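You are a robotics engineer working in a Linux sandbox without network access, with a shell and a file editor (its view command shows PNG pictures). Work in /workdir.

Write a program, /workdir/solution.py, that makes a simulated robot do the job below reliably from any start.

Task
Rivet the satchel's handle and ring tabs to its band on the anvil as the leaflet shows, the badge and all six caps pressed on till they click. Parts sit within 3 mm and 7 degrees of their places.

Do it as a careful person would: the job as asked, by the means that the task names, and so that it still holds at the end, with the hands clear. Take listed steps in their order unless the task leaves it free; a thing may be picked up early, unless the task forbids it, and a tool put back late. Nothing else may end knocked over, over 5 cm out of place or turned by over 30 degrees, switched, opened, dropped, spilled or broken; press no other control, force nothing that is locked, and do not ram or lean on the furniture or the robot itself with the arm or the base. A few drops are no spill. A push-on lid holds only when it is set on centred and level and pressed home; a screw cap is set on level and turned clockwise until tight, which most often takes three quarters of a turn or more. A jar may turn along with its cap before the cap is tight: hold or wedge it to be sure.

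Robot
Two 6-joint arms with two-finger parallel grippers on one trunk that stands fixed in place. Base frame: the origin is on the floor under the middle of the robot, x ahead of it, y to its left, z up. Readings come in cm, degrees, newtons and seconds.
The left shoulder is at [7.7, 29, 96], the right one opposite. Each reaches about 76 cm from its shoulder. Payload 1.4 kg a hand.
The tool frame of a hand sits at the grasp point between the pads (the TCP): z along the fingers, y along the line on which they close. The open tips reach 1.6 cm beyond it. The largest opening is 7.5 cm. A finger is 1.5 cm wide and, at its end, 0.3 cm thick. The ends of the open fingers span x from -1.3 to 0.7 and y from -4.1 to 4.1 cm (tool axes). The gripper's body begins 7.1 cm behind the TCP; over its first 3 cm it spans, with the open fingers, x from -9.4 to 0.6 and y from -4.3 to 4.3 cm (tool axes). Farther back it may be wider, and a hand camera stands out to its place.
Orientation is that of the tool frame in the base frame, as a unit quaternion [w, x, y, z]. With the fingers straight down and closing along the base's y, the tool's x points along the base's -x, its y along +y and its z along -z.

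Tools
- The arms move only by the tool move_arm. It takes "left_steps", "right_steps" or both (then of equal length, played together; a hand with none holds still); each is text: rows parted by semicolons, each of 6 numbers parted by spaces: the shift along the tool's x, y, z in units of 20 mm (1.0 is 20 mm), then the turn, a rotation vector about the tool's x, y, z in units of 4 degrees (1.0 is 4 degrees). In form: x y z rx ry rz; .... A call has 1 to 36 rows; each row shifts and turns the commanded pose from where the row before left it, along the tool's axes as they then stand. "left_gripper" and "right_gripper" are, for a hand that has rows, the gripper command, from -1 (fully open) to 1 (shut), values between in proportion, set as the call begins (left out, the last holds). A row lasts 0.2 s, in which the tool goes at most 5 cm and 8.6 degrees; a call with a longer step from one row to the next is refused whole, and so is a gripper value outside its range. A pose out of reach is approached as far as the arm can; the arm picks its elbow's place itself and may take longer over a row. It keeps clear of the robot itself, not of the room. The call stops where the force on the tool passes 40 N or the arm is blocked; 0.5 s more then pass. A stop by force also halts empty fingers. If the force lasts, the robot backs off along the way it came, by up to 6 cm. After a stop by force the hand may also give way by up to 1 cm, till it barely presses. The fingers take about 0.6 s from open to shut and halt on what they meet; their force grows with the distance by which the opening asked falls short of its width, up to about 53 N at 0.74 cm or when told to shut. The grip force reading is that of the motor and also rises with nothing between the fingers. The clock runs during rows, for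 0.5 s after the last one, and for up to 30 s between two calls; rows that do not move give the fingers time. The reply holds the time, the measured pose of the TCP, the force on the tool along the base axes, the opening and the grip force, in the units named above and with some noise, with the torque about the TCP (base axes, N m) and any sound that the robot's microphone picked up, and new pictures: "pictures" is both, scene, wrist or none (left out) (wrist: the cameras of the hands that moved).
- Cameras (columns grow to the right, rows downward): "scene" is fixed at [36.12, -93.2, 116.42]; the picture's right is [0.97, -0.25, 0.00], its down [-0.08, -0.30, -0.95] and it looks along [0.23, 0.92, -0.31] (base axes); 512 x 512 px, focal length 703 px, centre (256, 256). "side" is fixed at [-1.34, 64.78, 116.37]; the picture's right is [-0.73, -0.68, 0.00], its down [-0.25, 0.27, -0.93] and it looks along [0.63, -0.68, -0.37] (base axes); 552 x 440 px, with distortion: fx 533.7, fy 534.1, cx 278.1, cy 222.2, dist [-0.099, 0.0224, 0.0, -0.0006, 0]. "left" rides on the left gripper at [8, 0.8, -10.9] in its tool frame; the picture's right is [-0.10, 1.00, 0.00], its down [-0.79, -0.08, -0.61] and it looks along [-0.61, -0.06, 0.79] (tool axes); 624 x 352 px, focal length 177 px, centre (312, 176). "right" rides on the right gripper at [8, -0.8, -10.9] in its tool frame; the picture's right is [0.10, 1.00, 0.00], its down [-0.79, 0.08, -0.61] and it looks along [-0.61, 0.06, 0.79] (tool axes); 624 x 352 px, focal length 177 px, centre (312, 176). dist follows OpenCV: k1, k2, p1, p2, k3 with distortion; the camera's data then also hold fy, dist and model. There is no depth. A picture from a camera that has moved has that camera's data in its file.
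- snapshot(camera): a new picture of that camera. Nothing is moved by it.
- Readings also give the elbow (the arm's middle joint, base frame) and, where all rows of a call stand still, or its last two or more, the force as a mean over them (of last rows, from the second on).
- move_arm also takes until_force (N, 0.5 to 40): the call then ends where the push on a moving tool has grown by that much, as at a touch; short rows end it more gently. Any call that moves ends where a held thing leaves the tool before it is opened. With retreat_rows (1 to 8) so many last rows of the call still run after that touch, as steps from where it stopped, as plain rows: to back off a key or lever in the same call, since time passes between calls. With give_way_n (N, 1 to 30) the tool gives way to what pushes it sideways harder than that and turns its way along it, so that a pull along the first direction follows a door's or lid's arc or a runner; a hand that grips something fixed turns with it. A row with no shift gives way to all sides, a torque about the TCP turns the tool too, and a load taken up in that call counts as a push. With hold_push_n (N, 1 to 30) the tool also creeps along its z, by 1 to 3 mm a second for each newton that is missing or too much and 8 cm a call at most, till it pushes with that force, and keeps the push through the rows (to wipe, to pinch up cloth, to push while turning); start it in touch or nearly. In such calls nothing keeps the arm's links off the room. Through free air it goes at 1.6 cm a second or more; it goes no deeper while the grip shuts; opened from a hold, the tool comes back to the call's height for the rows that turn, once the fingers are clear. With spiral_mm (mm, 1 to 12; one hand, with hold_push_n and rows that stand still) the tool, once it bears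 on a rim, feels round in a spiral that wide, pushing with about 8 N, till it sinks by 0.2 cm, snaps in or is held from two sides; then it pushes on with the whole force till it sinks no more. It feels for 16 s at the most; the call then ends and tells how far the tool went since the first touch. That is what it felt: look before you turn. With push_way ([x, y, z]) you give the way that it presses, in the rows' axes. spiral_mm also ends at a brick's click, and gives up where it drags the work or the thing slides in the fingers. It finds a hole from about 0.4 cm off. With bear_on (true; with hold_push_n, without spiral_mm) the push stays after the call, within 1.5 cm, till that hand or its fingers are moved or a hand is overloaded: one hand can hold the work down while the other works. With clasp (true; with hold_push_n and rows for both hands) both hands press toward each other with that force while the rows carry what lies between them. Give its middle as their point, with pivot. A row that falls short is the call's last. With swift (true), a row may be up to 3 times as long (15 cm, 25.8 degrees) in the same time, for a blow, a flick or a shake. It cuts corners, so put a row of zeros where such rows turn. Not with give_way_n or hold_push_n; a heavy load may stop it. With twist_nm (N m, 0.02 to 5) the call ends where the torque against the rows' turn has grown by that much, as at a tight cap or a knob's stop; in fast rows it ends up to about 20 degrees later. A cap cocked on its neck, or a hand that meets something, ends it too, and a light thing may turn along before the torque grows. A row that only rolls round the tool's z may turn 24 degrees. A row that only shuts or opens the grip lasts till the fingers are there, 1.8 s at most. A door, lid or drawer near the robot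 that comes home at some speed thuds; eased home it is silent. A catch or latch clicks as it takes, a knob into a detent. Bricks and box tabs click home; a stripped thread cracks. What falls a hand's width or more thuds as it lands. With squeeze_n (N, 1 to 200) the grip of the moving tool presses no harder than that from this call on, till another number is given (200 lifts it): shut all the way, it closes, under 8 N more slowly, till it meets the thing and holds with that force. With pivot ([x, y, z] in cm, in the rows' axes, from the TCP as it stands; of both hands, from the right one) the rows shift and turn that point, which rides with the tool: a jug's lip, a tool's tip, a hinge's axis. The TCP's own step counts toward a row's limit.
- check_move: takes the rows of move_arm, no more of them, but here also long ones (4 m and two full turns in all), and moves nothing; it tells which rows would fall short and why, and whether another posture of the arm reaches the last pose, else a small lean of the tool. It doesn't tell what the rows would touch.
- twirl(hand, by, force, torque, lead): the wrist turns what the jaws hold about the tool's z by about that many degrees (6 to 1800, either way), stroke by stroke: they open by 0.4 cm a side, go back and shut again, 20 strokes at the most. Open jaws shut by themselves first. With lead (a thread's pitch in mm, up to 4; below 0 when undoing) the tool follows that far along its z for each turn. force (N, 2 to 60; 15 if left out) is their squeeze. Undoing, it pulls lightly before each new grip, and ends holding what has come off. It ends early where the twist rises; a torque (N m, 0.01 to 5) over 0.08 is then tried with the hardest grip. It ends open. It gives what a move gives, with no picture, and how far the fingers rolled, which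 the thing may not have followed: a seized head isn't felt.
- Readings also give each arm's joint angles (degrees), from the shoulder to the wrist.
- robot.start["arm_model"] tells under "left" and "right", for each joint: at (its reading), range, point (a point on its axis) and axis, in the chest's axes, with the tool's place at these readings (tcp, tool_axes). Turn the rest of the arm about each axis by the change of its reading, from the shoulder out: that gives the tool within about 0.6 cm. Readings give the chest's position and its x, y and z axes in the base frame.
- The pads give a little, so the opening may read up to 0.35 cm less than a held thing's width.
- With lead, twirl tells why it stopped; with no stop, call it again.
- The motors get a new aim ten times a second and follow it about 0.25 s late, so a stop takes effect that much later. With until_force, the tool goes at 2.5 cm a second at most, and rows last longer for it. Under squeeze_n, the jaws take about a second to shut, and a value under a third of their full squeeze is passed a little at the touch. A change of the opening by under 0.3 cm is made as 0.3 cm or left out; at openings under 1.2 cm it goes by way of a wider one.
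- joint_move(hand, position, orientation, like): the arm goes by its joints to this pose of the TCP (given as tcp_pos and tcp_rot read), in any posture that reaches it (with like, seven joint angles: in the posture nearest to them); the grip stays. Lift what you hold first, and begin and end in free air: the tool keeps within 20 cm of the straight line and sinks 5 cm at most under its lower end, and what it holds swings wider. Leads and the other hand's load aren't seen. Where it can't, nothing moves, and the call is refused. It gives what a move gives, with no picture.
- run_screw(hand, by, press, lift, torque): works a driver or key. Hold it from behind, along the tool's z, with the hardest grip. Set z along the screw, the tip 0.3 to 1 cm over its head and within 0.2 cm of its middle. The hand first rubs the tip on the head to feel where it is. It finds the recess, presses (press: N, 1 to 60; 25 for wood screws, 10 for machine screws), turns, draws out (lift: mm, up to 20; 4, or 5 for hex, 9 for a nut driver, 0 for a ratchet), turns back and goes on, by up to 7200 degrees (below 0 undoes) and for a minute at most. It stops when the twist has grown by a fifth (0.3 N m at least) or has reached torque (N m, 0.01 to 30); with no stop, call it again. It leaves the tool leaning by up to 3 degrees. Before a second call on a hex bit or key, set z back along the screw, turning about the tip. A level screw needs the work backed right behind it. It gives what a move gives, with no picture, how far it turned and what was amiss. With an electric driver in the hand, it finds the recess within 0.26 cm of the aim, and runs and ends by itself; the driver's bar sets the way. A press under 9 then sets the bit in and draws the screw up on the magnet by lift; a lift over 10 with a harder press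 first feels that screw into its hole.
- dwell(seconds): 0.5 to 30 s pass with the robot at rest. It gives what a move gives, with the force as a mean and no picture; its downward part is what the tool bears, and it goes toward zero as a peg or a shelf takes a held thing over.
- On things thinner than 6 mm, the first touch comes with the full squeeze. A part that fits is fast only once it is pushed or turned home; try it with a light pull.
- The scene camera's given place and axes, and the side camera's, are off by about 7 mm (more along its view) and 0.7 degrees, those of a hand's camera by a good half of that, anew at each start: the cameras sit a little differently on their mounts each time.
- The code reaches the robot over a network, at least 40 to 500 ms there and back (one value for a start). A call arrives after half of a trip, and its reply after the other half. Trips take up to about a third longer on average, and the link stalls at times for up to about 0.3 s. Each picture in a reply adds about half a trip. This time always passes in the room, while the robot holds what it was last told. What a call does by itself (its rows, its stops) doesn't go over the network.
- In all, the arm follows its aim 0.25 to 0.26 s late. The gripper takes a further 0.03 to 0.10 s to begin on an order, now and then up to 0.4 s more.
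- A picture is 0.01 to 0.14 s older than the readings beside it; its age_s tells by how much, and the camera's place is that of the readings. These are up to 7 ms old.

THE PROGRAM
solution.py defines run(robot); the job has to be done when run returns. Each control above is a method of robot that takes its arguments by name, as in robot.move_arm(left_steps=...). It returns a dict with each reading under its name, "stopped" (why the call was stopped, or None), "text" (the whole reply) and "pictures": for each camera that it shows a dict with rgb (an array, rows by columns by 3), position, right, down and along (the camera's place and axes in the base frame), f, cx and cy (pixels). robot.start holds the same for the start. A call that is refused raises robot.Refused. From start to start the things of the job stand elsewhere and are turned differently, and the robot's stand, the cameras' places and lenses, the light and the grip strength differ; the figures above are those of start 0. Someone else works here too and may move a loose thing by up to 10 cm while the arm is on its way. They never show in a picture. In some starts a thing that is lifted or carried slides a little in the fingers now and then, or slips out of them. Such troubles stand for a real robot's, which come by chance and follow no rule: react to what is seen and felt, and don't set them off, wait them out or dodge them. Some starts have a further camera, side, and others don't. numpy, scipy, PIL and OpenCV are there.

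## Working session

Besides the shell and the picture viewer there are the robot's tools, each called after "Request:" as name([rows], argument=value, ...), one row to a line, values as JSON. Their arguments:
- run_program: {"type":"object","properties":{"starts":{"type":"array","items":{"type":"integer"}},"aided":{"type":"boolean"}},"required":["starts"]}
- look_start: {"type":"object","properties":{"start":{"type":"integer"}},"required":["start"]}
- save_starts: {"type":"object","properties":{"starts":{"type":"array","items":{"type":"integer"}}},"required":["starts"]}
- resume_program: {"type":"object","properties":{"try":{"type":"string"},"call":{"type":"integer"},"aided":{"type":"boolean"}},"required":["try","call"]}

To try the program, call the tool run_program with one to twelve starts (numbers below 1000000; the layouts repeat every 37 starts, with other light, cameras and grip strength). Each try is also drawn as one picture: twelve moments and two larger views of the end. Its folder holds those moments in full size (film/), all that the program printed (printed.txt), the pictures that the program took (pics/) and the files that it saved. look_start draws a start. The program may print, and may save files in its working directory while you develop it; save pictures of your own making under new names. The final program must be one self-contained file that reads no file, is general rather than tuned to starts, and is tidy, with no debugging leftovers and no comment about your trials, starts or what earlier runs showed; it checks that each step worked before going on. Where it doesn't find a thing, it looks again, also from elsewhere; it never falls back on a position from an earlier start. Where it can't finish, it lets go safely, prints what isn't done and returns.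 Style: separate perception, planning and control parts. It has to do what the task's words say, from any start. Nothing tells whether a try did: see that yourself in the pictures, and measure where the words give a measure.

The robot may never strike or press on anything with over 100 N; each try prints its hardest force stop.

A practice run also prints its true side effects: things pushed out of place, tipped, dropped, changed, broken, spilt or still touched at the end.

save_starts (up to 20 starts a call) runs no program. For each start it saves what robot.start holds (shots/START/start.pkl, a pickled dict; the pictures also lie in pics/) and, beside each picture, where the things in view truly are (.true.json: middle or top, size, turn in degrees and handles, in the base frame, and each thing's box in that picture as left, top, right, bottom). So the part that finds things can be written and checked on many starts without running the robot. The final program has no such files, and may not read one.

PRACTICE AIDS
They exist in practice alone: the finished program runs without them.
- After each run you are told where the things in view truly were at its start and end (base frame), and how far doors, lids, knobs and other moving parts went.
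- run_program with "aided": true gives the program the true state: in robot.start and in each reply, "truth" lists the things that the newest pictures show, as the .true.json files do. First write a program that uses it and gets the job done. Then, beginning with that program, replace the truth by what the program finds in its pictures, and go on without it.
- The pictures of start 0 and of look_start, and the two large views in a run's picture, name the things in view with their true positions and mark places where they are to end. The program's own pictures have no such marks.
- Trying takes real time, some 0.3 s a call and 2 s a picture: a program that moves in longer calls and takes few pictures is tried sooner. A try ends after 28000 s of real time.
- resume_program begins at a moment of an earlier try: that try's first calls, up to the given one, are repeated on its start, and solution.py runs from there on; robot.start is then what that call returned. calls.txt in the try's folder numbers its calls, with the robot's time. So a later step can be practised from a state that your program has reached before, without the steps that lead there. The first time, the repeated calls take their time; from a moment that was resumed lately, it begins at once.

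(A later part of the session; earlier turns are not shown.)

```bash
cd /workdir && cat src/20_camera.py src/22_parts.py
```

```text
# =============================================================================================
# Perception
# =============================================================================================

TABLE = 74.0
FINGER_END = 1.6


class Eye:
    """The camera of one hand, and what is known of how its true pose differs from the read one.

    The differences are joint offsets, the joints' sag under the arm's weight, the camera's seat
    on its mount, and a shift of the whole arm.
    """

    SPREAD = np.r_[0.4, 0.8, 0.7, 2, 1.5, 2.5, 0.04, 0.07, 0.3, 0.5, [0.08] * 3, [0.2] * 3, 1, 0.4, 0.4]
    SAG = np.array([0.06, 0.08, 0.3, 0.7])  # degrees per N m

    def __init__(self, hand, start):
        self.hand = hand
        self.kinematics = Kinematics(hand, start["chest position"])
        self.read_mount = inverse(read_tool(start, hand)) @ read_camera(start["pictures"][hand])
        self.grip = inverse(self.read_mount)  # the pose of the fingers in the camera's axes
        self.errors = np.zeros(len(self.SPREAD))
        self.lash = np.zeros(6)  # how far the joints trail their motors at present
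        self.bench, self.white = pose((45, 0, TABLE)), None  # where to take the table's colour, and the last one

    def bend(self, joints):
        """How far the true joint angles are from the read ones."""
        sag = (self.SAG + self.errors[6:10]) * self.kinematics.loads(joints)[1:5]
        return self.errors[:6] + np.r_[0, sag, 0]

    def seat(self):
        return inverse(self.grip) @ pose(self.errors[10:13], self.errors[13:16])

    def camera(self, joints, slack=0):
        """The true camera pose, and how it is nudged by each joint and by each of the errors."""
        tool, axes, points = self.kinematics.chain(joints + self.bend(joints) + slack)
        camera = tool @ self.seat()
        by_joint = np.c_[np.radians(np.cross(axes, camera[:3, 3] - points)), axes].T
        by_sag = by_joint[:, 1:5] * self.kinematics.loads(joints)[1:5]
        by_errors = np.c_[by_joint, by_sag, np.kron(np.eye(2), camera[:3, :3]), np.eye(6, 3)]
        return shifted(camera, self.errors[16:]), by_joint, by_errors

    def fingers(self, joints):
        """The true pose of the fingers at these joint readings."""
        tool = self.kinematics.tool(joints + self.bend(joints))
        return shifted(tool @ self.seat() @ self.grip, self.errors[16:])

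    def joints_for(self, fingers):
        """The joint readings at which the fingers truly have this pose."""
        tool = shifted(fingers, -self.errors[16:]) @ inverse(self.seat() @ self.grip)
        true = self.kinematics.joints(tool)
        return true - self.bend(true - self.errors[:6])


def read_tool(reply, hand):
    turn = Rotation.from_quat(np.roll(reply[hand + "_tcp_rot"], -1))
    return pose(reply[hand + "_tcp_pos"], turn.as_rotvec(degrees=True))


def read_camera(picture):
    axes = np.column_stack([picture["right"], picture["down"], picture["along"]])
    return pose(picture["position"], turn_of(axes))


def hull(points):
    return cv2.convexHull(np.asarray(points, np.float32), returnPoints=False)[:, 0]


def fill(mask, outline, value=1):
    corners = np.round(np.clip(outline, -2000, 2000) * 16).astype(np.int32)
    cv2.fillConvexPoly(mask, corners[hull(outline)], value, shift=4)


def finger_solids(opening):
    """The two fingers in the tool frame, each as a stack of convex pieces."""
    # height above the tip, x of the slanted edge, y of the inner and of the outer face
    sections = [(0, -0.52, 0.0, 0.27), (2.64, -2.77, 0.07, 0.75), (5, -5.03, 0.27, 1.74),
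                (5.8, -9.4, 0.3, 2.1), (8.7, -9.4, 0.3, 2.5)]
    return [np.array([(x, side * (opening / 2 + y), FINGER_END - height)
                      for height, edge, *faces in pair for x in (edge, 0.7) for y in faces])
            for pair in zip(sections, sections[1:]) for side in (-1, 1)]


class View:
    """One picture of a hand camera, white-balanced on the table."""

    SLACK = np.array([0.07, 0.04, 0.06, 0.06, 0.07, 0.07])  # how far the joints may be from the model

    def __init__(self, eye, reply):
        picture = reply["pictures"][eye.hand]
        self.eye = eye
        self.focal = picture["f"]
        self.centre = np.array([picture["cx"], picture["cy"]]) - 0.5
        self.opening = reply[eye.hand + "_grip_width"]
        self.joints = eye.kinematics.joints(read_camera(picture) @ inverse(eye.read_mount)) + eye.lash
        self.slack = np.zeros(6)
        self.update()
        self.raw = picture["rgb"]
        self.balance()

    def balance(self):
        self.clear = self.beside_gripper()
        self.white = self.table_colour()

    def update(self):
        self.camera, self.by_slack, self.by_errors = self.eye.camera(self.joints, self.slack)

    @property
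    def fingers(self):
        return self.camera @ self.eye.grip

    def pixels(self, seen):
        """The pixels of points given in the camera's axes."""
        return seen[..., :2] / np.maximum(seen[..., 2:], 0.5) * self.focal + self.centre

    def project(self, points):
        return self.pixels(apply(inverse(self.camera), points))

    def rays(self, pixels):
        flat = (np.asarray(pixels) - self.centre) / self.focal
        return np.concatenate([flat, np.ones_like(flat[..., :1])], -1) @ self.camera[:3, :3].T

    def on_level(self, pixels, level):
        """The points at this height that the pixels show."""
        rays = self.rays(pixels)
        depth = (level - self.camera[2, 3]) / np.minimum(rays[..., 2:], -1e-3)
        return self.camera[:3, 3] + rays * depth

    def scale(self, points):
        """Pixels per cm at these points."""
        return self.focal / np.maximum((points - self.camera[:3, 3]) @ self.camera[:3, 2], 0.5)

    def beside_gripper(self, margin=2):
        mask = np.zeros(self.raw.shape[:2], np.uint8)
        body = np.array(list(itertools.product((-9.4, 0.7), (-4.6, 4.6), (-6.8, -10.0))))
        for solid in finger_solids(self.opening) + [body]:
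            fill(mask, self.pixels(apply(self.eye.grip, solid)))
        return 1 - cv2.dilate(mask, np.ones((2 * margin + 1,) * 2, np.uint8))

    def table_colour(self):
        """The commonest greyish colour where the table should be."""
        rows, columns = np.nonzero(self.clear[::4, ::4])
        spots = apply(inverse(self.eye.bench), self.on_level(np.c_[columns, rows] * 4.0, TABLE))
        colours = self.raw[rows * 4, columns * 4].astype(np.float32) + 1
        tint = np.log(colours[:, 2] / colours[:, 0])
        keep = np.all(abs(spots - 5 * Y) < (21, 35, np.inf), 1) & (abs(tint - 0.12) < 0.2) & (colours[:, 1] > 55)
        if keep.sum() < 50:
            return np.full(3, 130, np.float32) if self.eye.white is None else self.eye.white
        self.eye.white = np.median(colours[keep], 0)
        return self.eye.white

    def values(self, name, pixels):
        return channel(sample(self.raw, pixels) / self.white, name)

    def shows(self, points):
        return sample(self.clear, self.project(points), cv2.INTER_NEAREST) > 0


def channel(colours, name):
    """White-balanced colours as "rgb", "grey", "red", "gold" or "brass"; the table is 1 or 0.
    Gold tells the metal from leather best, and brass puts its outline most truly."""
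    red, green, blue = np.moveaxis(colours, -1, 0)
    if name == "grey":
        return (red + green + blue) / 3
    if name == "red":
        return (red - green) / (red + green + 0.15)
    if name == "gold":
        return 2 * ((green - blue) / (green + blue + 0.15) - 1.2 * channel(colours, "red"))
    if name == "brass":
        return (1.5 * green - 0.5 * red - blue) / (channel(colours, "grey") + 0.25)
    return colours


def sample(image, pixels, method=cv2.INTER_LINEAR):
    """The image's values at pixels of any array shape; zero outside it."""
    flat = np.asarray(pixels, np.float32).reshape(-1, 2)
    padded = np.resize(flat, (len(flat) // 512 + 1, 512, 2)) if len(flat) else np.zeros((1, 1, 2), np.float32)
    values = cv2.remap(image, padded, None, method).reshape(-1, *image.shape[2:])
    return values[:len(flat)].reshape(np.shape(pixels)[:-1] + image.shape[2:])


class Body:
    """A rigid thing: its shape, its pose, and how far that may be from a first guess."""

    def __init__(self, shape, guess, spread=(0,) * 6):
        self.shape = shape
        self.pose = guess.copy()
        self.holder = None  # the eye of the hand that holds it; the pose is then in the tool frame
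        self.berth = None  # where it last stood as a loose part
        self.examined = False
        self.expect(spread)

    def expect(self, spread):
        self.guess, self.spread = self.pose.copy(), np.maximum(spread, 1e-4)

    @property
    def place(self):
        return self.pose[:3, 3]


class Sighting:
    """Where points of a body were found in a view, each measured along one picture direction;
    the noise of those that were not found is infinite."""

    def __init__(self, view, body, points, directions, pixels, noise):
        self.view, self.body, self.points, self.directions = view, body, points, directions
        self.offsets = np.sum(directions * pixels, 1)
        self.noise = np.broadcast_to(noise, len(points))

    def linearise(self):
        """The misfit in pixels and its slopes by nudges of the camera and of the body."""
        view, body = self.view, self.body
        outer = view.fingers if body.holder is view.eye else np.eye(4)
        world = apply(outer @ body.pose, self.points)
        seen = apply(inverse(view.camera), world)
        misfit = np.sum(self.directions * view.pixels(seen), 1) - self.offsets
        depth = np.maximum(seen[:, 2:], 0.5)
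        along = -np.sum(self.directions * seen[:, :2], 1, keepdims=True) / depth
        slope = (np.c_[self.directions, along] * view.focal / depth) @ view.camera[:3, :3].T
        by_camera = -np.c_[slope, np.radians(np.cross(world - view.camera[:3, 3], slope))]
        slope = slope @ outer[:3, :3]
        by_body = np.c_[slope, np.radians(np.cross(self.points @ body.pose[:3, :3].T, slope))]
        return misfit, by_camera * (body.holder is not view.eye), by_body

    def hits(self):
        """Which of the points were found where the body's pose puts them."""
        return np.isfinite(self.noise) & (abs(self.linearise()[0]) < 1)


def adjust(sightings, bodies=(), views=(), eyes=(), tolerance=1.0, rounds=2):
    """Moves the given bodies, views and eyes to fit the sightings; returns the covariances."""
    slots, size = {}, 0
    for item in (*bodies, *views, *eyes):
        width = len(Eye.SPREAD) if item in eyes else 6
        slots[item], size = np.arange(size, size + width), size + width
    for _ in range(rounds):
        weights = np.concatenate([b.spread for b in bodies] + [View.SLACK] * len(views)
                                 + [Eye.SPREAD] * len(eyes)) ** -2.0
        gradient = weights * np.concatenate([twist_between(b.guess, b.pose) for b in bodies]
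                                            + [v.slack for v in views] + [e.errors for e in eyes])
        normal = np.diag(weights)
        for sighting in sightings:
            view = sighting.view
            misfit, by_camera, by_body = sighting.linearise()
            blocks = [(slots[item], slope) for item, slope in (
                (sighting.body, by_body), (view, by_camera @ view.by_slack),
                (view.eye, by_camera @ view.by_errors)) if item in slots]
            if blocks:
                index, slope = np.concatenate([b[0] for b in blocks]), np.hstack([b[1] for b in blocks])
                weight = sighting.noise ** -2.0 / (1 + (misfit / tolerance) ** 2)
                normal[np.ix_(index, index)] += slope.T @ (slope * weight[:, None])
                gradient[index] += slope.T @ (weight * misfit)
        covariance = np.linalg.inv(normal)
        step = -covariance @ gradient
        for body in bodies:
            body.pose = nudged(body.pose, step[slots[body]])
        for eye in eyes:
            eye.errors = eye.errors + step[slots[eye]]
        for view in views:
            view.slack = view.slack + step[slots[view]]
            view.update()
    return {item: covariance[np.ix_(slot, slot)] for item, slot in slots.items()}


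def gold_spots(view):
    """The middles of the gold patches that are about as big as a post or a cap."""
    gold = cv2.GaussianBlur(channel(view.raw / view.white, "gold"), (0, 0), 0.9)
    count, labels, boxes, _ = cv2.connectedComponentsWithStats((gold > 0.14).astype(np.uint8))
    spots = []
    for label in range(1, count):
        left, top, width, height, area = boxes[label]
        if area < 5 or max(width, height) > 60 or min(left, top) < 2:
            continue
        window = np.s_[top - 2:top + height + 2, left - 2:left + width + 2]
        if view.clear[window].shape != (height + 4, width + 4) or not view.clear[window].all():
            continue
        patch = gold[window] * (labels[window] == label)
        weight = np.clip(patch / patch.max() * 2.5 - 0.5, 0, 1)
        rows, columns = np.indices(weight.shape)
        pixel = np.array([np.sum(weight * columns), np.sum(weight * rows)]) / weight.sum()
        pixel += [left - 2, top - 2]
        place = view.on_level(pixel, TABLE + 0.5)
        area = weight.sum() / view.scale(place) ** 2 / norm(view.rays(pixel))
        if patch.max() > 0.2 and 0.35 < area < 2.0 and 12 < place[0] < 82 and abs(place[1]) < 60:
            spots.append(pixel)
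    return np.reshape(spots, (-1, 2))


def match_patterns(seen, known, reach):
    """Pairs points of two plane patterns that differ by a small shift, turn and scale."""
    seen, known = seen[:, 0] + 1j * seen[:, 1], known[:, 0] + 1j * known[:, 1]
    best, pairs = 0, []
    for a, b in zip(*np.nonzero(abs(seen[:, None] - known) < reach)):
        for scale, turn in itertools.product((0.92, 1, 1.08), np.radians(np.linspace(-1.2, 1.2, 7) * reach)):
            gaps = abs(((seen - seen[a]) * scale * np.exp(1j * turn) + known[b])[:, None] - known)
            score = np.exp(-(gaps.min(1) / 1.2) ** 2).sum()
            if score > best:
                best = score
                pairs = [(i, j) for i, j in enumerate(gaps.argmin(1))
                         if gaps[i, j] < 1.5 and gaps[:, j].argmin() == i]
    return pairs if len(pairs) >= 3 else []


def calibrate_on_spots(views):
    """Finds the eyes' errors from how the small gold parts line up between views."""
    def sight(view, body, pixel):
        return Sighting(view, body, np.zeros((2, 3)), np.eye(2), np.array([pixel] * 2), 0.5)

    marks, sightings, done = [], [], []
    for view in views:
        view.update()
        pixels = gold_spots(view)
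        known = sum(other.eye is view.eye for other in done)
        done.append(view)
        eyes = list({other.eye: 0 for other in done})
        pairs = []
        if marks and len(pixels):
            pairs = match_patterns(view.on_level(pixels, TABLE + 0.5), np.array([m.place for m in marks]),
                                   8.0 if known < 2 else 3.0)
        if pairs:
            adjust(sightings + [sight(view, marks[j], pixels[i]) for i, j in pairs], marks, done, eyes, 4.0, 4)
        for pixel in pixels:
            gaps = [norm(view.project(mark.place) - pixel) for mark in marks]
            if not gaps or min(gaps) > 3 + 0.4 * view.scale(view.on_level(pixel, TABLE)):
                marks.append(Body(None, pose(view.on_level(pixel, TABLE + 0.45)), (5, 5, 0.3, 0, 0, 0)))
                gaps.append(0)
            sightings.append(sight(view, marks[np.argmin(gaps)], pixel))
        adjust(sightings, marks, done, eyes, 1.0, 2)
    adjust(sightings, marks, done, eyes, 0.7, 4)
    return marks, sightings


# The things of the job, each with its origin in the middle of its underside.
POST_PLACES = np.array([-12.1, -9.6, -7.5, 7.5, 9.6, 12.1])  # along the anvil
ANVIL_PLATE, ANVIL_TOP, BLOCK_TOP, RACK_TOP, STAND_TOP = 0.8, 2.6, 1.2, 2.0, 1.4
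DIMPLE_DEPTH, POST_HEAD, POST_LENGTH, PIN_LENGTH = 0.2, 0.15, 1.55, 0.3
STRIP_THICKNESS, BAND_THICKNESS, FOOT_THICKNESS = 0.15, 0.3, 0.35
RING = 1.58  # from a tab's hole, which is its origin, to its ring

ANVIL = Shape("anvil", [
    Piece(prism(rectangle(14.87, 3.19, 0.1), 0, 0.6), DARK),
    Piece(prism(rectangle(14.09, 1.12), 0.6, 2.5)),
    Piece(prism(rectangle(14.09, 1.12, 0.15), 2.5), LIGHT, solid=False),
    *(Piece(prism(circle(0.36, x, y), 0.9), LIGHT, solid=False) for x in (-13.6, 13.6) for y in (-2.2, 2.2))])
BLOCK = Shape("rivet block", [Piece(prism(rectangle(6, 8, 0.2), 0, BLOCK_TOP), RED)])
RACK = Shape("rack", [
    Piece(prism(rectangle(8.9, 6.5), 0, 0.55), RED),
    *(Piece(prism(rectangle(0.45, 6.2) + (x, 0), 0.55, RACK_TOP), ANY) for x in (-5.55, 5.55))])
STAND = Shape("badge stand", [
    Piece(prism(rectangle(2.41, 1.81), 0, 0.37), RED), Piece(prism(rectangle(0.6, 0.5), 0.37, STAND_TOP))])
STRIP = Shape("strip", [
    Piece(prism(rectangle(13.4, 1.39, 0.6), 0, STRIP_THICKNESS), ANY),
    *holes(POST_PLACES, 0.285, STRIP_THICKNESS, ANY)])
BAND = Shape("band", [
    Piece(prism(rectangle(14.2, 2.03, 1.05), 0, BAND_THICKNESS), RED),
    *holes(POST_PLACES, 0.28, BAND_THICKNESS, DARK), *holes((-1.1, 1.1), 0.2, BAND_THICKNESS, DARK)])
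BADGE = Shape("badge", [
    Piece(np.vstack([prism(circle(1, count=24) * (1.98, 0.89), 0, 0.38), prism(circle(1, count=24) * (1.7, 0.7), 0.55)])),
    Piece(prism(circle(1, count=4) * (1.33, 0.525), 0.56), DARK, solid=False),
    *(Piece(prism(circle(0.12, x, count=6), -PIN_LENGTH, 0)) for x in (-1.1, 1.1))])
POST = Shape("post", [
    Piece(turned((0.53, 0), (0.53, POST_HEAD)), GOLD),
    Piece(turned((0.18, 0.05), (0.18, 1.36), (0.11, POST_LENGTH)), GOLD)])
CAP = Shape("cap", [Piece(turned((0.57, 0), (0.57, 0.65), (0.48, 0.8), (0.3, 0.89), (0.05, 0.93)), GOLD)])
ROUND = (POST, CAP)


def handle_pieces():
    run = np.linspace(-1, 1, 15)
    swell = np.cos(run * np.pi / 2)
    path = np.c_[6.26 * run + 0.49 * np.sin(run * np.pi), 4.46 * swell]
    feet = [Piece(prism(rectangle(2.49, 1.17, 0.6) + (x, 0), 0, FOOT_THICKNESS), DARK) for x in (-8.09, 8.09)]
    return [*feet, *holes(POST_PLACES[1:5], 0.28, FOOT_THICKNESS, ANY), *tube(path, 0.475 + 0.385 * swell, DARK)]


def tab_pieces():
    bow = np.radians(np.linspace(0, 180, 9))
    path = np.vstack([(1.33, 0.41), np.c_[1.33 * np.cos(bow), 1.53 + 1.3 * np.sin(bow)], (-1.33, 0.41)])
    ring = [Piece(apply(pose(RING * X, 90 * Z), piece.corners), GOLD) for piece in tube(path, [0.17] * 11, GOLD)]
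    roll = Piece(apply(pose((RING, 0, 0.43), 90 * X), prism(circle(0.43), -1, 1)), DARK)
    plate = Piece(prism(rectangle(1.26, 1.0, 0.4) + (0.34, 0), 0, FOOT_THICKNESS), DARK)
    return [plate, *holes([0], 0.28, FOOT_THICKNESS, ANY), roll, *ring]


HANDLE, TAB = Shape("handle", handle_pieces()), Shape("ring tab", tab_pieces())


@functools.cache
def gripper(opening, with_camera=True):
    """The gripper in the tool frame."""
    body = list(itertools.product((-9.4, 1.0), (-4.6, 4.6), (-7.1, -16)))
    camera = list(itertools.product((7.6, 10.0), (-2.0, 2.0), (-10.4, -13.6)))
    return Shape("gripper", [Piece(corners) for corners in finger_solids(opening) + [body] + [camera] * with_camera])
```

```bash
cd /workdir && cat src/23_find.py src/24_scene.py src/25_scene.py src/26_survey.py
```

```text
def ramp(values, low, high):
    return np.clip((values - low) / (high - low), 0, 1)


# How much colours, given by their channels, look like a material, from 0 to 1.
MATERIALS = {
    "light": lambda c: ramp(c("grey"), 0, 1.1),
    "gold": lambda c: ramp(c("gold"), 0.08, 0.3),
    "brown": lambda c: ramp(c("gold"), -0.04, -0.15) * ramp(c("grey"), 0.75, 0.55) * ramp(c("red"), 0.03, 0.1),
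    "orange": lambda c: ramp(c("red"), 0.16, 0.22) * ramp(c("grey"), 0.45, 0.65),
    "wood": lambda c: ramp(abs(c("red") - 0.13), 0.1, 0.04) * ramp(c("gold"), -0.15, -0.05),
    "green": lambda c: ramp(c("red"), 0.0, -0.12) * ramp(c("gold"), 0.05, 0.2),
    "grey": lambda c: ramp(abs(c("red")), 0.07, 0.03) * ramp(c("grey"), 0.5, 0.75),
}


class Plan:
    """Looks down on the table: the views are laid out on a level of the bench, in cells of a fixed size."""

    def __init__(self, views, bench, screens=(), cell=0.2, low=(-27, -38), high=(30, 54)):
        self.views, self.bench, self.screens, self.cell, self.mosaics = views, bench, screens, cell, {}
        self.grid = np.stack(np.meshgrid(*(np.arange(a, b, cell) for a, b in zip(low, high))), -1)

    def mosaic(self, material, height):
        """How much each cell looks like the material. Near views count most, and those hardly in
        which a screen may hide the cell."""
        if (material, height) not in self.mosaics:
            points = apply(self.bench, np.dstack([self.grid, np.full(self.grid.shape[:2], height)]))
            total = weights = 0
            for view in self.views:
                pixels, trust = view.project(points), np.full_like(view.clear, 30)
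                for body in self.screens:
                    for piece in body.shape.solids:
                        fill(trust, view.project(apply(body.pose, piece.corners)))
                weight = sample(view.clear * trust, pixels, cv2.INTER_NEAREST) * norm(points - view.camera[:3, 3]) ** -3.0
                total = total + weight * MATERIALS[material](functools.partial(channel, view.values("rgb", pixels)))
                weights = weights + weight
            self.mosaics[material, height] = (total / np.maximum(weights, 1e-9)).astype(np.float32)
        return self.mosaics[material, height]

    def kernel(self, yaw, inside, reach):
        """A patch turned by yaw that averages over the cells where inside(along, across) holds."""
        ticks = np.arange(-int(reach / self.cell), int(reach / self.cell) + 1) * self.cell
        turned = (ticks + 1j * ticks[:, None]) * np.exp(-1j * np.radians(yaw))
        patch = inside(turned.real, turned.imag).astype(np.float32)
        return patch / patch.sum()

    def search(self, shape, level, count, known, stands=()):
        """The best (score, pose) pairs for a shape on this level, beside the known bodies and over the stands."""
        terms, yaws, reach = PATTERNS[shape]
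        best, best_yaws = -np.inf, 0
        for yaw in yaws:
            scores = sum(weight * cv2.filter2D(self.mosaic(material, level + height), -1, self.kernel(yaw, inside, reach),
                                               borderType=cv2.BORDER_REPLICATE) for weight, material, height, inside in terms)
            best, best_yaws = np.maximum(best, scores), np.where(scores > best, yaw, best_yaws)
        taken = np.zeros(self.grid.shape[:2], np.uint8)
        for body in known:
            for piece in body.shape.solids:
                corners = apply(inverse(self.bench) @ body.pose, piece.corners)
                fill(taken, (corners[:, :2] - self.grid[0, 0]) / self.cell)
        best, found = best - cv2.dilate(taken, np.ones((9, 9))), []
        for stand in stands:
            best -= norm(self.grid - apply(inverse(self.bench), stand.place)[:2]) > stand.shape.radius
        for _ in range(count):
            cell = np.unravel_index(best.argmax(), best.shape)
            found.append((best[cell], self.bench @ pose((*self.grid[cell], level), best_yaws[cell] * Z)))
            best[norm(self.grid - self.grid[cell]) < 2.5] = -np.inf
        return found


def box(half_length, half_width, x=0.0, y=0.0):
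    return lambda along, across: (abs(along - x) < half_length) & (abs(across - y) < half_width)


def rim(inner, outer):
    return lambda along, across: box(*outer)(along, across) & ~box(*inner)(along, across)


def mirrored(inside):
    return lambda along, across: inside(abs(along), abs(across))


def round_posts(inner, outer):
    def inside(along, across):
        distance = np.hypot(abs(along[..., None] - POST_PLACES).min(-1), across)
        return (inner <= distance) & (distance < outer)
    return inside


# What each kind of thing looks like from above: its terms, each a weight, a material, a height
# and a region; the yaws at which it may stand; and how far the terms reach.
PATTERNS = {
    ANVIL: ([(1, "light", 2.6, box(13.5, 0.9)), (-2, "light", 0.8, rim((14.2, 1.3), (15, 2.9))),
             (1, "light", 0.8, rim((15.3, 3.3), (16.3, 4.3)))], np.arange(20, 161, 2), 17),
    BLOCK: ([(1, "wood", 1.2, box(5.8, 7.8)), (-1, "wood", 1.2, rim((6.3, 8.3), (8, 10)))], np.arange(0, 180, 3), 13),
    BAND: ([(1, "orange", 0.3, box(14, 1.8)), (-1, "orange", 0.3, rim((14.4, 2.2), (15.6, 3.2)))],
           np.arange(-90, 90, 2), 16),
    STRIP: ([(-1, "light", 0.15, round_posts(0, 0.25)), (1, "light", 0.15, round_posts(0.45, 1.0)),
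             (0.4, "grey", 0.15, box(13, 1.2)), (-0.3, "grey", 0.15, mirrored(box(8, 0.3, 0, 1.9)))],
            np.arange(-90, 90, 1.5), 14),
    HANDLE: ([(0.7, "brown", 0.3, mirrored(box(2.2, 1.0, 8.2))), (0.3, "brown", 4.6, box(2, 0.6)),
              (-0.7, "brown", 0.3, mirrored(lambda a, b: (a > 7) & rim((10.9, 1.5), (11.8, 2.4))(a, b)))],
             np.arange(0, 180, 3), 12.5),
    TAB: ([(0.6, "brown", 0.3, box(0.9, 0.9, 0.1)), (0.3, "gold", 2.7, box(0.2, 0.7, 1.6)),
           (0.3, "gold", 1.4, lambda a, b: box(0.2, 0.2, 1.6, 1.35)(a, abs(b))),
           (-0.6, "brown", 0.3, lambda a, b: (a < 0.8) & rim((1.2, 1.3), (1.8, 1.9))(a, b))], np.arange(0, 360, 10), 2.7),
    BADGE: ([(0.5, "green", 0.75, box(0.55, 0.25)), (0.5, "gold", 0.6, mirrored(box(0.3, 0.35, 1.4))),
             (-0.5, "gold", 0.6, rim((2.1, 1.1), (2.5, 1.7)))], np.arange(0, 180, 7.5), 3.1),
}


def refine(body, views, blockers=(), reaches=(3, 2, 1.5)):
    """Fits the body's pose to its outlines; returns the share of them that was found in place."""
    for reach in reaches:
        sightings = [trace(view, body, reach, blockers) for view in views]
        adjust(sightings, [body], tolerance=reach / 2.5)
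    return match_of(sightings)


def refine_from(starts, body, views, blockers, spread, enough=0.75):
    """Fits the body's pose from each of the starts until one matches well; keeps the best."""
    best = (-1, None)
    for start in starts:
        body.pose = start
        body.expect(spread)
        best = max(best, (refine(body, views, blockers, (4, 3, 2, 1.5, 1.5)), body.pose), key=lambda pair: pair[0])
        if best[0] > enough:
            break
    body.pose = best[1]
    return best[0]


def likely_poses(body, views, blockers, poses, axes, count=3):
    """Yields those of the poses, each shifted by up to 1.2 cm along two axes, that suit the views best."""
    shifts = np.array(list(itertools.product(np.arange(-12, 13) / 10, repeat=2))) @ axes
    scores, shown = np.zeros((2, len(poses), len(shifts)))
    for view in views:
        placed = outer_frame(view, body)
        inward = inverse(view.camera) @ placed @ inverse(body.pose)
        offsets = shifts @ inward[:3, :3].T
        for look, points, _, normals in outline_samples(view, body, blockers, spacing=2 + body.shape.radius / 4):
            steps = normals * np.maximum(0.06 * view.scale(apply(placed, points)), 1)[:, None]
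            for k, each in enumerate(poses):
                pixels = view.pixels(apply(inward @ each, points) + offsets[:, None])
                inside, outside = view.values(look[0], pixels - steps), view.values(look[0], pixels + steps)
                clear = sample(view.clear, pixels, cv2.INTER_NEAREST)
                scores[k] += np.sum(np.sqrt(ramp(contrast(look, inside, outside), 0.02, 0.3)) * clear, 1)
                shown[k] += clear.sum(1)
    scores = scores / np.maximum(shown, 0.7 * shown.max() + 1) - 0.03 * norm(shifts)
    for _ in range(count):
        k, j = np.unravel_index(scores.argmax(), scores.shape)
        scores[max(k - 2, 0):k + 3, norm(shifts - shifts[j]) < 0.35] = -np.inf
        yield shifted(poses[k], shifts[j])


def refit(body, match_at, poses, axes, views, blockers, doubt):
    """Fits the body's pose from where it was, or from a likely pose if that matches better by
    more than the doubt; returns the match."""
    start = body.pose
    fits = [(match_at(start), body.pose)]
    if fits[0][0] < 1 - doubt:
        body.pose = start
        fits += [(match_at(each), body.pose) for each in list(likely_poses(body, views[:2], blockers, poses, axes))]
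    match, body.pose = max(fits, key=lambda fit: fit[0] + doubt * (fit is fits[0]))
    body.fits = [round(float(f[0]), 2) for f in fits]  #D
    return match


def refind(body, views, blockers):
    """Fits the pose of a standing part anew, also if it has been nudged; returns how well that matches."""
    spins = body.shape in ROUND and tilt_of(body.pose) % 140 < 40
    sweep = 0 if spins else min(50 / body.shape.radius, 20)

    def match_at(start):
        body.pose = start
        body.expect((0.15, 0.15, 0.02, 0, 0, sweep / 6))
        match = refine(body, views, blockers, (4, 3, 2, 1.5))
        return min(match, 0.2 + least_match([trace(view, body, 1.5, blockers) for view in views], body))

    poses = [nudged(body.pose, np.r_[0 * Z, turn * Z]) for turn in np.unique(np.linspace(-sweep, sweep, 15))]
    return refit(body, match_at, poses, np.array([X, Y]), views, blockers, 0.1)


def track(body, view, blockers):
    """Fits the pose of a held part, also if it has slid between the fingers; returns how well that matches."""
    def match_at(start):
        body.pose = start
        body.expect((0.1, 0.03, 0.06, 1, 2, 0) if body.shape in ROUND else (0.1, 0.03, 0.08, 0.5, 0.7, 0.5))
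        return refine(body, [view], blockers, (3, 2, 1.5))

    pivot = pose((0.2, 0, FINGER_END - 0.5))
    turns = np.linspace(-1, 1, 21) * min(130 / body.shape.radius, 30) * (body.shape not in ROUND)
    poses = [pivot @ pose(turn=turn * Y) @ inverse(pivot) @ body.pose for turn in np.unique(turns)]
    return refit(body, match_at, poses, np.array([X, Z]), [view], blockers, 0.3 if body.shape.radius < 2.2 else 0.08)


def best_views(views, place, blockers, count, radius=0.55):
    """The views that show most of a small thing at this place, and largest."""
    probes = place + radius * np.array([X, -X, Y, -Y, Z, 0 * Z])
    merits = [np.mean(view.shows(probes) & ~hidden(view, probes, blockers)) ** 3 * view.scale(place)
              if view.shows(place) else 0 for view in views]
    return [views[i] for i in np.argsort(merits)[::-1][:count] if merits[i] > 0.3 * max(merits)]


def gold_match(body, views):
    """How well a gold body's silhouette explains the gold round it, from 1 down."""
    misfit = total = 1e-6
    bores = []
    for view in views:
        middle = apply(body.pose, body.shape.middle)
        half = int(1.25 * view.scale(middle) * norm(view.rays(view.project(middle))) + 3)
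        corner = np.round(view.project(middle)) - half
        drawn = np.zeros((8 * half, 8 * half), np.uint8)
        for piece in body.shape.solids:
            fill(drawn, (view.project(apply(body.pose, piece.corners)) - corner + 0.5) * 4 - 0.5, 255)
        drawn = cv2.resize(drawn.astype(np.float32) / 255, None, None, 0.25, 0.25, cv2.INTER_AREA)
        drawn = cv2.GaussianBlur(drawn, (0, 0), 0.8)
        pixels = np.dstack(np.meshgrid(*[np.arange(2 * half)] * 2)) + corner
        usable = sample(view.clear, pixels) * (cv2.dilate(drawn, np.ones((5, 5))) > 0.02)
        gold = np.clip((view.values("gold", pixels) - 0.05) / 0.38, 0, 1)
        misfit, total = misfit + np.sum(usable * (gold - drawn) ** 2), total + np.sum(usable * drawn ** 2)
        if body.shape is CAP and unit(view.camera[:3, 3] - body.place) @ body.pose[:3, 2] < -0.4:
            face = apply(body.pose, np.vstack([prism(circle(0.44), 0), prism(circle(0.06), 0)]))
            ring, bore = view.values("grey", view.project(face)).reshape(2, -1).mean(1)
            bores.append(0.4 * ((ring - bore) / max(ring, 0.1) - 0.12))
    return 1 - misfit / total + np.sum(bores) / len(views)


# Each way that a post or cap can rest: the turn of its axis from upright, the height of its
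# origin, and the point of its axis that looks like its middle.
RESTS = [(POST, 0, 0.0, 0.45), (POST, 106, 0.53, 0.5), (CAP, 0, 0.0, 0.45), (CAP, 90, 0.6, 0.45),
         (CAP, 180, 0.95, 0.45)]


def identify(place, level, views, blockers, rests=RESTS):
    """The post or cap, resting on this level, that best explains the gold at this place."""
    best = (-np.inf, None)
    for shape, tilt, height, middle in rests:
        options = []
        for yaw in np.arange(0, 360, 22.5) if tilt % 180 else [0]:
            guess = pose(turn=yaw * Z) @ pose(turn=tilt * Y)
            guess[:3, 3] = *(place - middle * guess[:3, 2])[:2], level + height
            options.append(Body(shape, guess, (1, 1, 0.03, 0, 0, 20 * (tilt % 180 > 0))))
        body = max(options, key=lambda option: gold_match(option, views))
        refine(body, views, blockers, (2, 1.5, 1.5))
        best = max(best, (gold_match(body, views) - 0.015 * (tilt > 0), body), key=lambda pair: pair[0])
    return best


def reidentify(body, views, blockers):
    """What a post or cap turns out to be in these views, and how well that explains them."""
    level = apply(body.pose, body.shape.corners)[:, 2].min()
    return identify(triangulate(views, np.r_[apply(body.pose, 0.45 * Z)[:2], level + 0.45]), level, views, blockers)


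def level_at(place, supports):
    """The height of the top of whatever lies under this place."""
    level = TABLE
    for body in supports:
        inward = inverse(body.pose)
        for piece in body.shape.solids:
            start, end = apply(inward, [(*place[:2], TABLE + 10), (*place[:2], TABLE)])
            level = max(level, TABLE + 10 * (1 - piece.crossed(start, end[None], 0)[0]))
    return TABLE + ANVIL_PLATE if abs(level - TABLE - 0.58) < 0.05 else level


def find_rivets(views, supports, blockers, known):
    """The posts and caps that the views show besides the known ones, the surest first."""
    spots = [(view, pixel) for view in views for pixel in gold_spots(view)]
    spots.sort(key=lambda spot: -spot[0].scale(spot[0].on_level(spot[1], TABLE)))
    found, tried = {}, [apply(body.pose, body.shape.middle) for body in known]
    for view, pixel in spots:
        if any(norm(view.project(place) - pixel) < 0.7 * view.scale(place) for place in tried):
            continue
        best = (0.17, None, None, None)
        for height in np.arange(0, 3.6, 0.4):
            level = level_at(view.on_level(pixel, TABLE + height + 0.45), supports)
            if abs(level - TABLE - height) < 0.21:
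                place = view.on_level(pixel, level + 0.45)
                seeing = best_views(views, place, blockers, 6)
                golds = [other.values("gold", other.project(place)) for other in seeing]
                if len(seeing) > 1 and np.percentile(golds, 30) > best[0]:
                    best = (np.percentile(golds, 30), place, level, seeing)
        _, place, level, seeing = best
        if place is not None:
            place = triangulate(seeing, place)
            tried.append(place)
            score, body = identify(place, level, seeing, blockers)
            if score > 0.6 and all(norm(body.place - other.place) > 0.7 for other in (*found, *known)):
                found[body] = score
    print('rivets', [(b.shape.name, b.place.round(1), round(tilt_of(b.pose)), round(float(q), 2)) for b, q in found.items()])  #D
    return sorted(found, key=found.get, reverse=True)


def triangulate(views, place):
    """Moves a place on its level to the middle of the gold that the views show round it."""
    ticks = np.linspace(-0.8, 0.8, 17)
    around = np.dstack([*np.meshgrid(ticks, ticks), np.zeros((17, 17))]).reshape(-1, 3)
    for _ in range(2):
        gold = np.mean([np.clip(view.values("gold", view.project(place + around)), 0, 0.4)
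                        for view in views], 0)
        weight = np.maximum(gold - 0.5 * gold.max(), 0) + 1e-9
        place = place + weight @ around / weight.sum()
    return place




def fit_fingers(eye, views):
    """Finds where the fingers are in the camera's axes, from their dark outlines."""
    fingers = Body(None, np.eye(4), [0.4] * 3 + [0.25] * 3)
    fingers.holder = eye
    for reach in (10, 6, 3, 2, 1.5):
        sightings = []
        for view in views:
            view.clear = np.ones_like(view.clear)
            fingers.shape = Shape("fingers", [Piece(solid, DARK) for solid in finger_solids(view.opening)[:4]])
            sightings.append(trace(view, fingers, reach))
            sightings[-1].noise = np.where(sightings[-1].points[:, 2] > -3, sightings[-1].noise, np.inf)
        adjust(sightings, [fingers], tolerance=reach / 2.5)
    eye.grip = eye.grip @ fingers.pose
    for view in views:
        view.update()
        view.balance()


class Scene:
    """What is known to be where: fixtures, loose parts, and the parts already in their places."""

    def __init__(self):
        self.anvil = None
        self.fixtures, self.loose, self.placed = [], [], []
        self.hints = []  # places where a missing part may be

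    @property
    def bench(self):
        """The frame of the table: under the anvil's middle, x away from the front edge, y along the anvil."""
        return self.anvil.pose @ pose(turn=-90 * Z)

    def bodies(self, *excepted):
        return [body for body in self.fixtures + self.loose + self.placed if body not in excepted]

    def standing(self, *excepted):
        return [body for body in self.bodies(*excepted) if body.holder is None]

    def supports(self):
        """The things on which a small part may lie."""
        return [self.anvil] + [body for body in self.standing() if body.shape in (BLOCK, RACK, STRIP, BAND)]

    def top(self):
        return max(apply(body.pose, body.shape.corners)[:, 2].max() for body in self.standing())

    def count(self, *shapes):
        return sum(body.shape in shapes for body in self.loose + self.placed)

    def forget(self, body):
        for bodies in (self.loose, self.placed):
            if body in bodies:
                bodies.remove(body)

    def on_anvil(self, along=0.0, height=0.0, yaw=0.0):
        return self.anvil.pose @ pose((along, 0, ANVIL_TOP + height), yaw * Z)


class Watch:
    """The views of one approach, fitted together with everything that they show."""

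    def __init__(self, scene, unsure=()):
        self.scene, self.views, self.sightings = scene, [], []
        self.free = scene.standing(scene.anvil, *unsure)
        for body in self.free:
            body.expect((0.12, 0.12, 0, 0, 0, 0 if body.shape in ROUND else 0.4))

    def add(self, view):
        blockers = self.scene.bodies()
        shown = [self.scene.anvil] + [
            body for body in self.free if body.holder is None and (
                body.shape.radius > 5 or view.shows(body.place) and view.scale(body.place) > 5.5)]
        self.views.append(view)
        for reach in (3, 2, 1.5):
            fresh = [trace(view, body, reach, blockers) for body in shown]
            fresh = [s for s in fresh if np.isfinite(s.noise).sum() > max(0.4 * len(s.points), 2)]
            shown = [sighting.body for sighting in fresh]
            seen = [body for body in self.free if any(s.body is body for s in self.sightings + fresh)]
            adjust(self.sightings + fresh, seen, self.views, tolerance=reach / 2.5)
        self.sightings += fresh
        for body in seen:
            if body not in self.scene.placed:
                body.pose = body.guess
        return view


FLAT = (1, 1, 0, 0, 0, 4)  # the spread of a thing that stands on a known level

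# How many there are of each of the larger parts, and the levels on which to look for them.
LARGE_PARTS = {BAND: (1, (RACK_TOP, 0)), STRIP: (1, (RACK_TOP, 0)), HANDLE: (1, (0,)),
               BADGE: (1, (STAND_TOP, 0)), TAB: (2, (0, BLOCK_TOP))}
HOLDERS = {BAND: RACK, STRIP: RACK, BADGE: STAND, TAB: BLOCK}

# The least sum of pattern score and outline match at which a thing counts as found.
MERITS = {ANVIL: 1.0, BLOCK: 1.2, BAND: 1.3, STRIP: 1.1, HANDLE: 1.0, BADGE: 1.3, TAB: 1.1}


def find_large(plan, shape, levels, scene):
    """The thing of this shape that the plan shows best, besides the known ones; None if there is none."""
    known = [body for body in scene.loose + scene.placed if body.holder is None]
    stands = [body for body in scene.fixtures if body.shape is HOLDERS.get(shape)]
    for level in levels:
        merits = {}
        for score, guess in plan.search(shape, level, 3, known, stands * (level > 0)):
            if score > 0.2:
                body = Body(shape, guess, FLAT)
                merits[body] = score + refine(body, plan.views, scene.bodies(), (4, 3, 2))
        print('  cand', shape.name, level, [(b.place[:2].round(), round(float(m), 2)) for b, m in merits.items()])  #D
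        if merits and max(merits.values()) > MERITS[shape]:
            return max(merits, key=merits.get)
        scene.hints += [body.place for body in merits if merits[body] > MERITS[shape] - 0.15]
    return None


def find_stand(body, views, scene):
    """Adds the rack or stand on which a part was found, if it is not known yet."""
    shape, height, sides = {BADGE: (STAND, STAND_TOP, [0]), BAND: (RACK, RACK_TOP, [-3.25, 3.25])}[body.shape]
    if body.place[2] > TABLE + 1 and all(other.shape is not shape for other in scene.fixtures):
        stands = [Body(shape, body.pose @ pose((0, side, -height)), FLAT) for side in sides]
        scene.fixtures.append(max(stands, key=lambda stand: refine(stand, views, scene.bodies(), (4, 3, 2))))


def find_missing_parts(scene, plan):
    for shape, (count, levels) in LARGE_PARTS.items():
        for _ in range(count - scene.count(shape)):
            for body in filter(None, [find_large(plan, shape, levels, scene)]):
                scene.loose.append(body)
                if shape in (BADGE, BAND):
                    find_stand(body, plan.views, scene)


def find_missing_rivets(scene, views):
    missing = 2 * len(POST_PLACES) - scene.count(*ROUND)
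    if missing > 0:
        known = [body for body in scene.standing() if body.shape in ROUND]
        blockers = [body for body in scene.standing() if body.shape not in ROUND]
        scene.loose += find_rivets(views, scene.supports(), blockers, known)[:missing]


def calibrate_on(bodies, views, blockers, reaches, marks=(), spots=()):
    """Fits the eyes' errors, the views and the bodies together."""
    eyes = list({view.eye: 0 for view in views})
    for reach in reaches:
        outlines = [trace(view, body, reach, blockers, noise=1) for view in views for body in bodies
                    if body.shape.radius > 5 or view.shows(body.place) and view.scale(body.place) > 6]
        adjust([*spots, *outlines], [*bodies, *marks], views, eyes, tolerance=reach / 3)


def read_scene(views):
    """Calibrates the eyes on the views of a first survey, and finds the larger things on the table."""
    scene = Scene()
    for eye in {view.eye: 0 for view in views}:
        fit_fingers(eye, [view for view in views if view.eye is eye])
    marks, spots = calibrate_on_spots(views)
    scene.anvil = find_large(Plan(views, pose(TABLE * Z), (), 0.25, (22, -36), (76, 42)), ANVIL, [0], scene)
    if scene.anvil is None:
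        raise Trouble("the anvil is not to be seen")
    scene.fixtures.append(scene.anvil)
    for view in views:
        view.eye.bench = scene.bench
        view.balance()
    calibrate_on([scene.anvil], views, [], (3, 2, 1.5), marks, spots)
    plan = Plan(views, scene.bench, [scene.anvil])
    scene.fixtures += filter(None, [find_large(plan, BLOCK, [0], scene)])
    find_missing_parts(scene, plan)
    calibrate_on([body for body in scene.bodies() if body.shape.radius > 5 and body.shape is not RACK],
                 views, scene.bodies(), (2, 1.5), marks, spots)
    for body in scene.loose:
        refine(body, views, scene.bodies(), (2, 1.5))
    return scene


def recalibrate(scene, views):
    """Improves the eyes' errors with everything that has been found since the first survey."""
    bodies = [body for body in scene.bodies() if body.shape not in (RACK, STAND) and tilt_of(body.pose) < 5]
    for body in bodies:
        body.expect((1, 1, 0, 0, 0, 0 if body.shape in ROUND else 4))
    calibrate_on(bodies, views, scene.bodies(), (2, 1.5))


def is_gone(body, views, scene):
    """Whether the views show that a loose part is not where it is thought to be."""
    middle, others = apply(body.pose, body.shape.middle), scene.standing(body)
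    seeing = [view for view in best_views(views, middle, others, 4) if view.scale(middle) > 6]
    if not seeing:
        return False
    if body.shape in ROUND:
        return reidentify(body, seeing, others)[0] < 0.45
    return refind(body, seeing, others) < 0.5


def take_stock(scene, views):
    """Forgets the loose parts that the views show to be gone, and looks for all that are missing."""
    scene.hints = []
    if not views:
        return
    print('gone', [(b.shape.name, b.place) for b in scene.loose if is_gone(b, views, scene)])  #D
    scene.loose = [body for body in scene.loose if not is_gone(body, views, scene)]
    find_missing_parts(scene, Plan(views, scene.bench, [scene.anvil, *scene.placed]))
    find_missing_rivets(scene, views)


# How far a part that was put in its place may be from there: across, up and tilted.
LEEWAY = {POST: (0.25, 0.3, 7), CAP: (0.25, 0.2, 14), BADGE: (0.16, 0.2, 12), TAB: (0.25, 0.25, 6),
          STRIP: (0.3, 0.3, 5), BAND: (0.3, 0.3, 5), HANDLE: (0.3, 0.3, 5)}
YAW_LEEWAY = 4.5


def measure(body, home, views, blockers):
    """Fits the pose of a part that should be at home; tells whether it is there at all."""
    tilt = {POST: 15, CAP: 10, BADGE: 10, TAB: 5}.get(body.shape, 3)
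    spread = (0.3, 0.3, 0.1 if body.shape is POST else 0.3, tilt, tilt, 0 if body.shape in ROUND else tilt)
    match = refine_from([shifted(home, height * Z) for height in (0, 0.5, 1.0)], body, views, blockers, spread, 0.6)
    body.match = match  #D
    return match > 0.4


def sits_well(body, home, ends):
    """Whether a part is near enough to its home, also at these ends of it."""
    across, up, tilt = LEEWAY[body.shape]
    misses = apply(body.pose, ends) - apply(home, ends)
    return (norm(misses[:, :2]).max() < across and misses[:, 2].max() < up and tilt_of(body.pose) < tilt
            and (body.shape in ROUND or abs(twist_between(home, body.pose)[5]) < YAW_LEEWAY))


def measure_level(body, home, views, blockers):
    """Fits the pose of a part that is known to have the height and tilt of its home; returns the match."""
    body.pose = levelled(body.pose, home)
    body.expect((0.2, 0.2, 0, 0, 0, 0 if body.shape in ROUND else 2))
    return refine(body, views, blockers, (2, 1.5))
```

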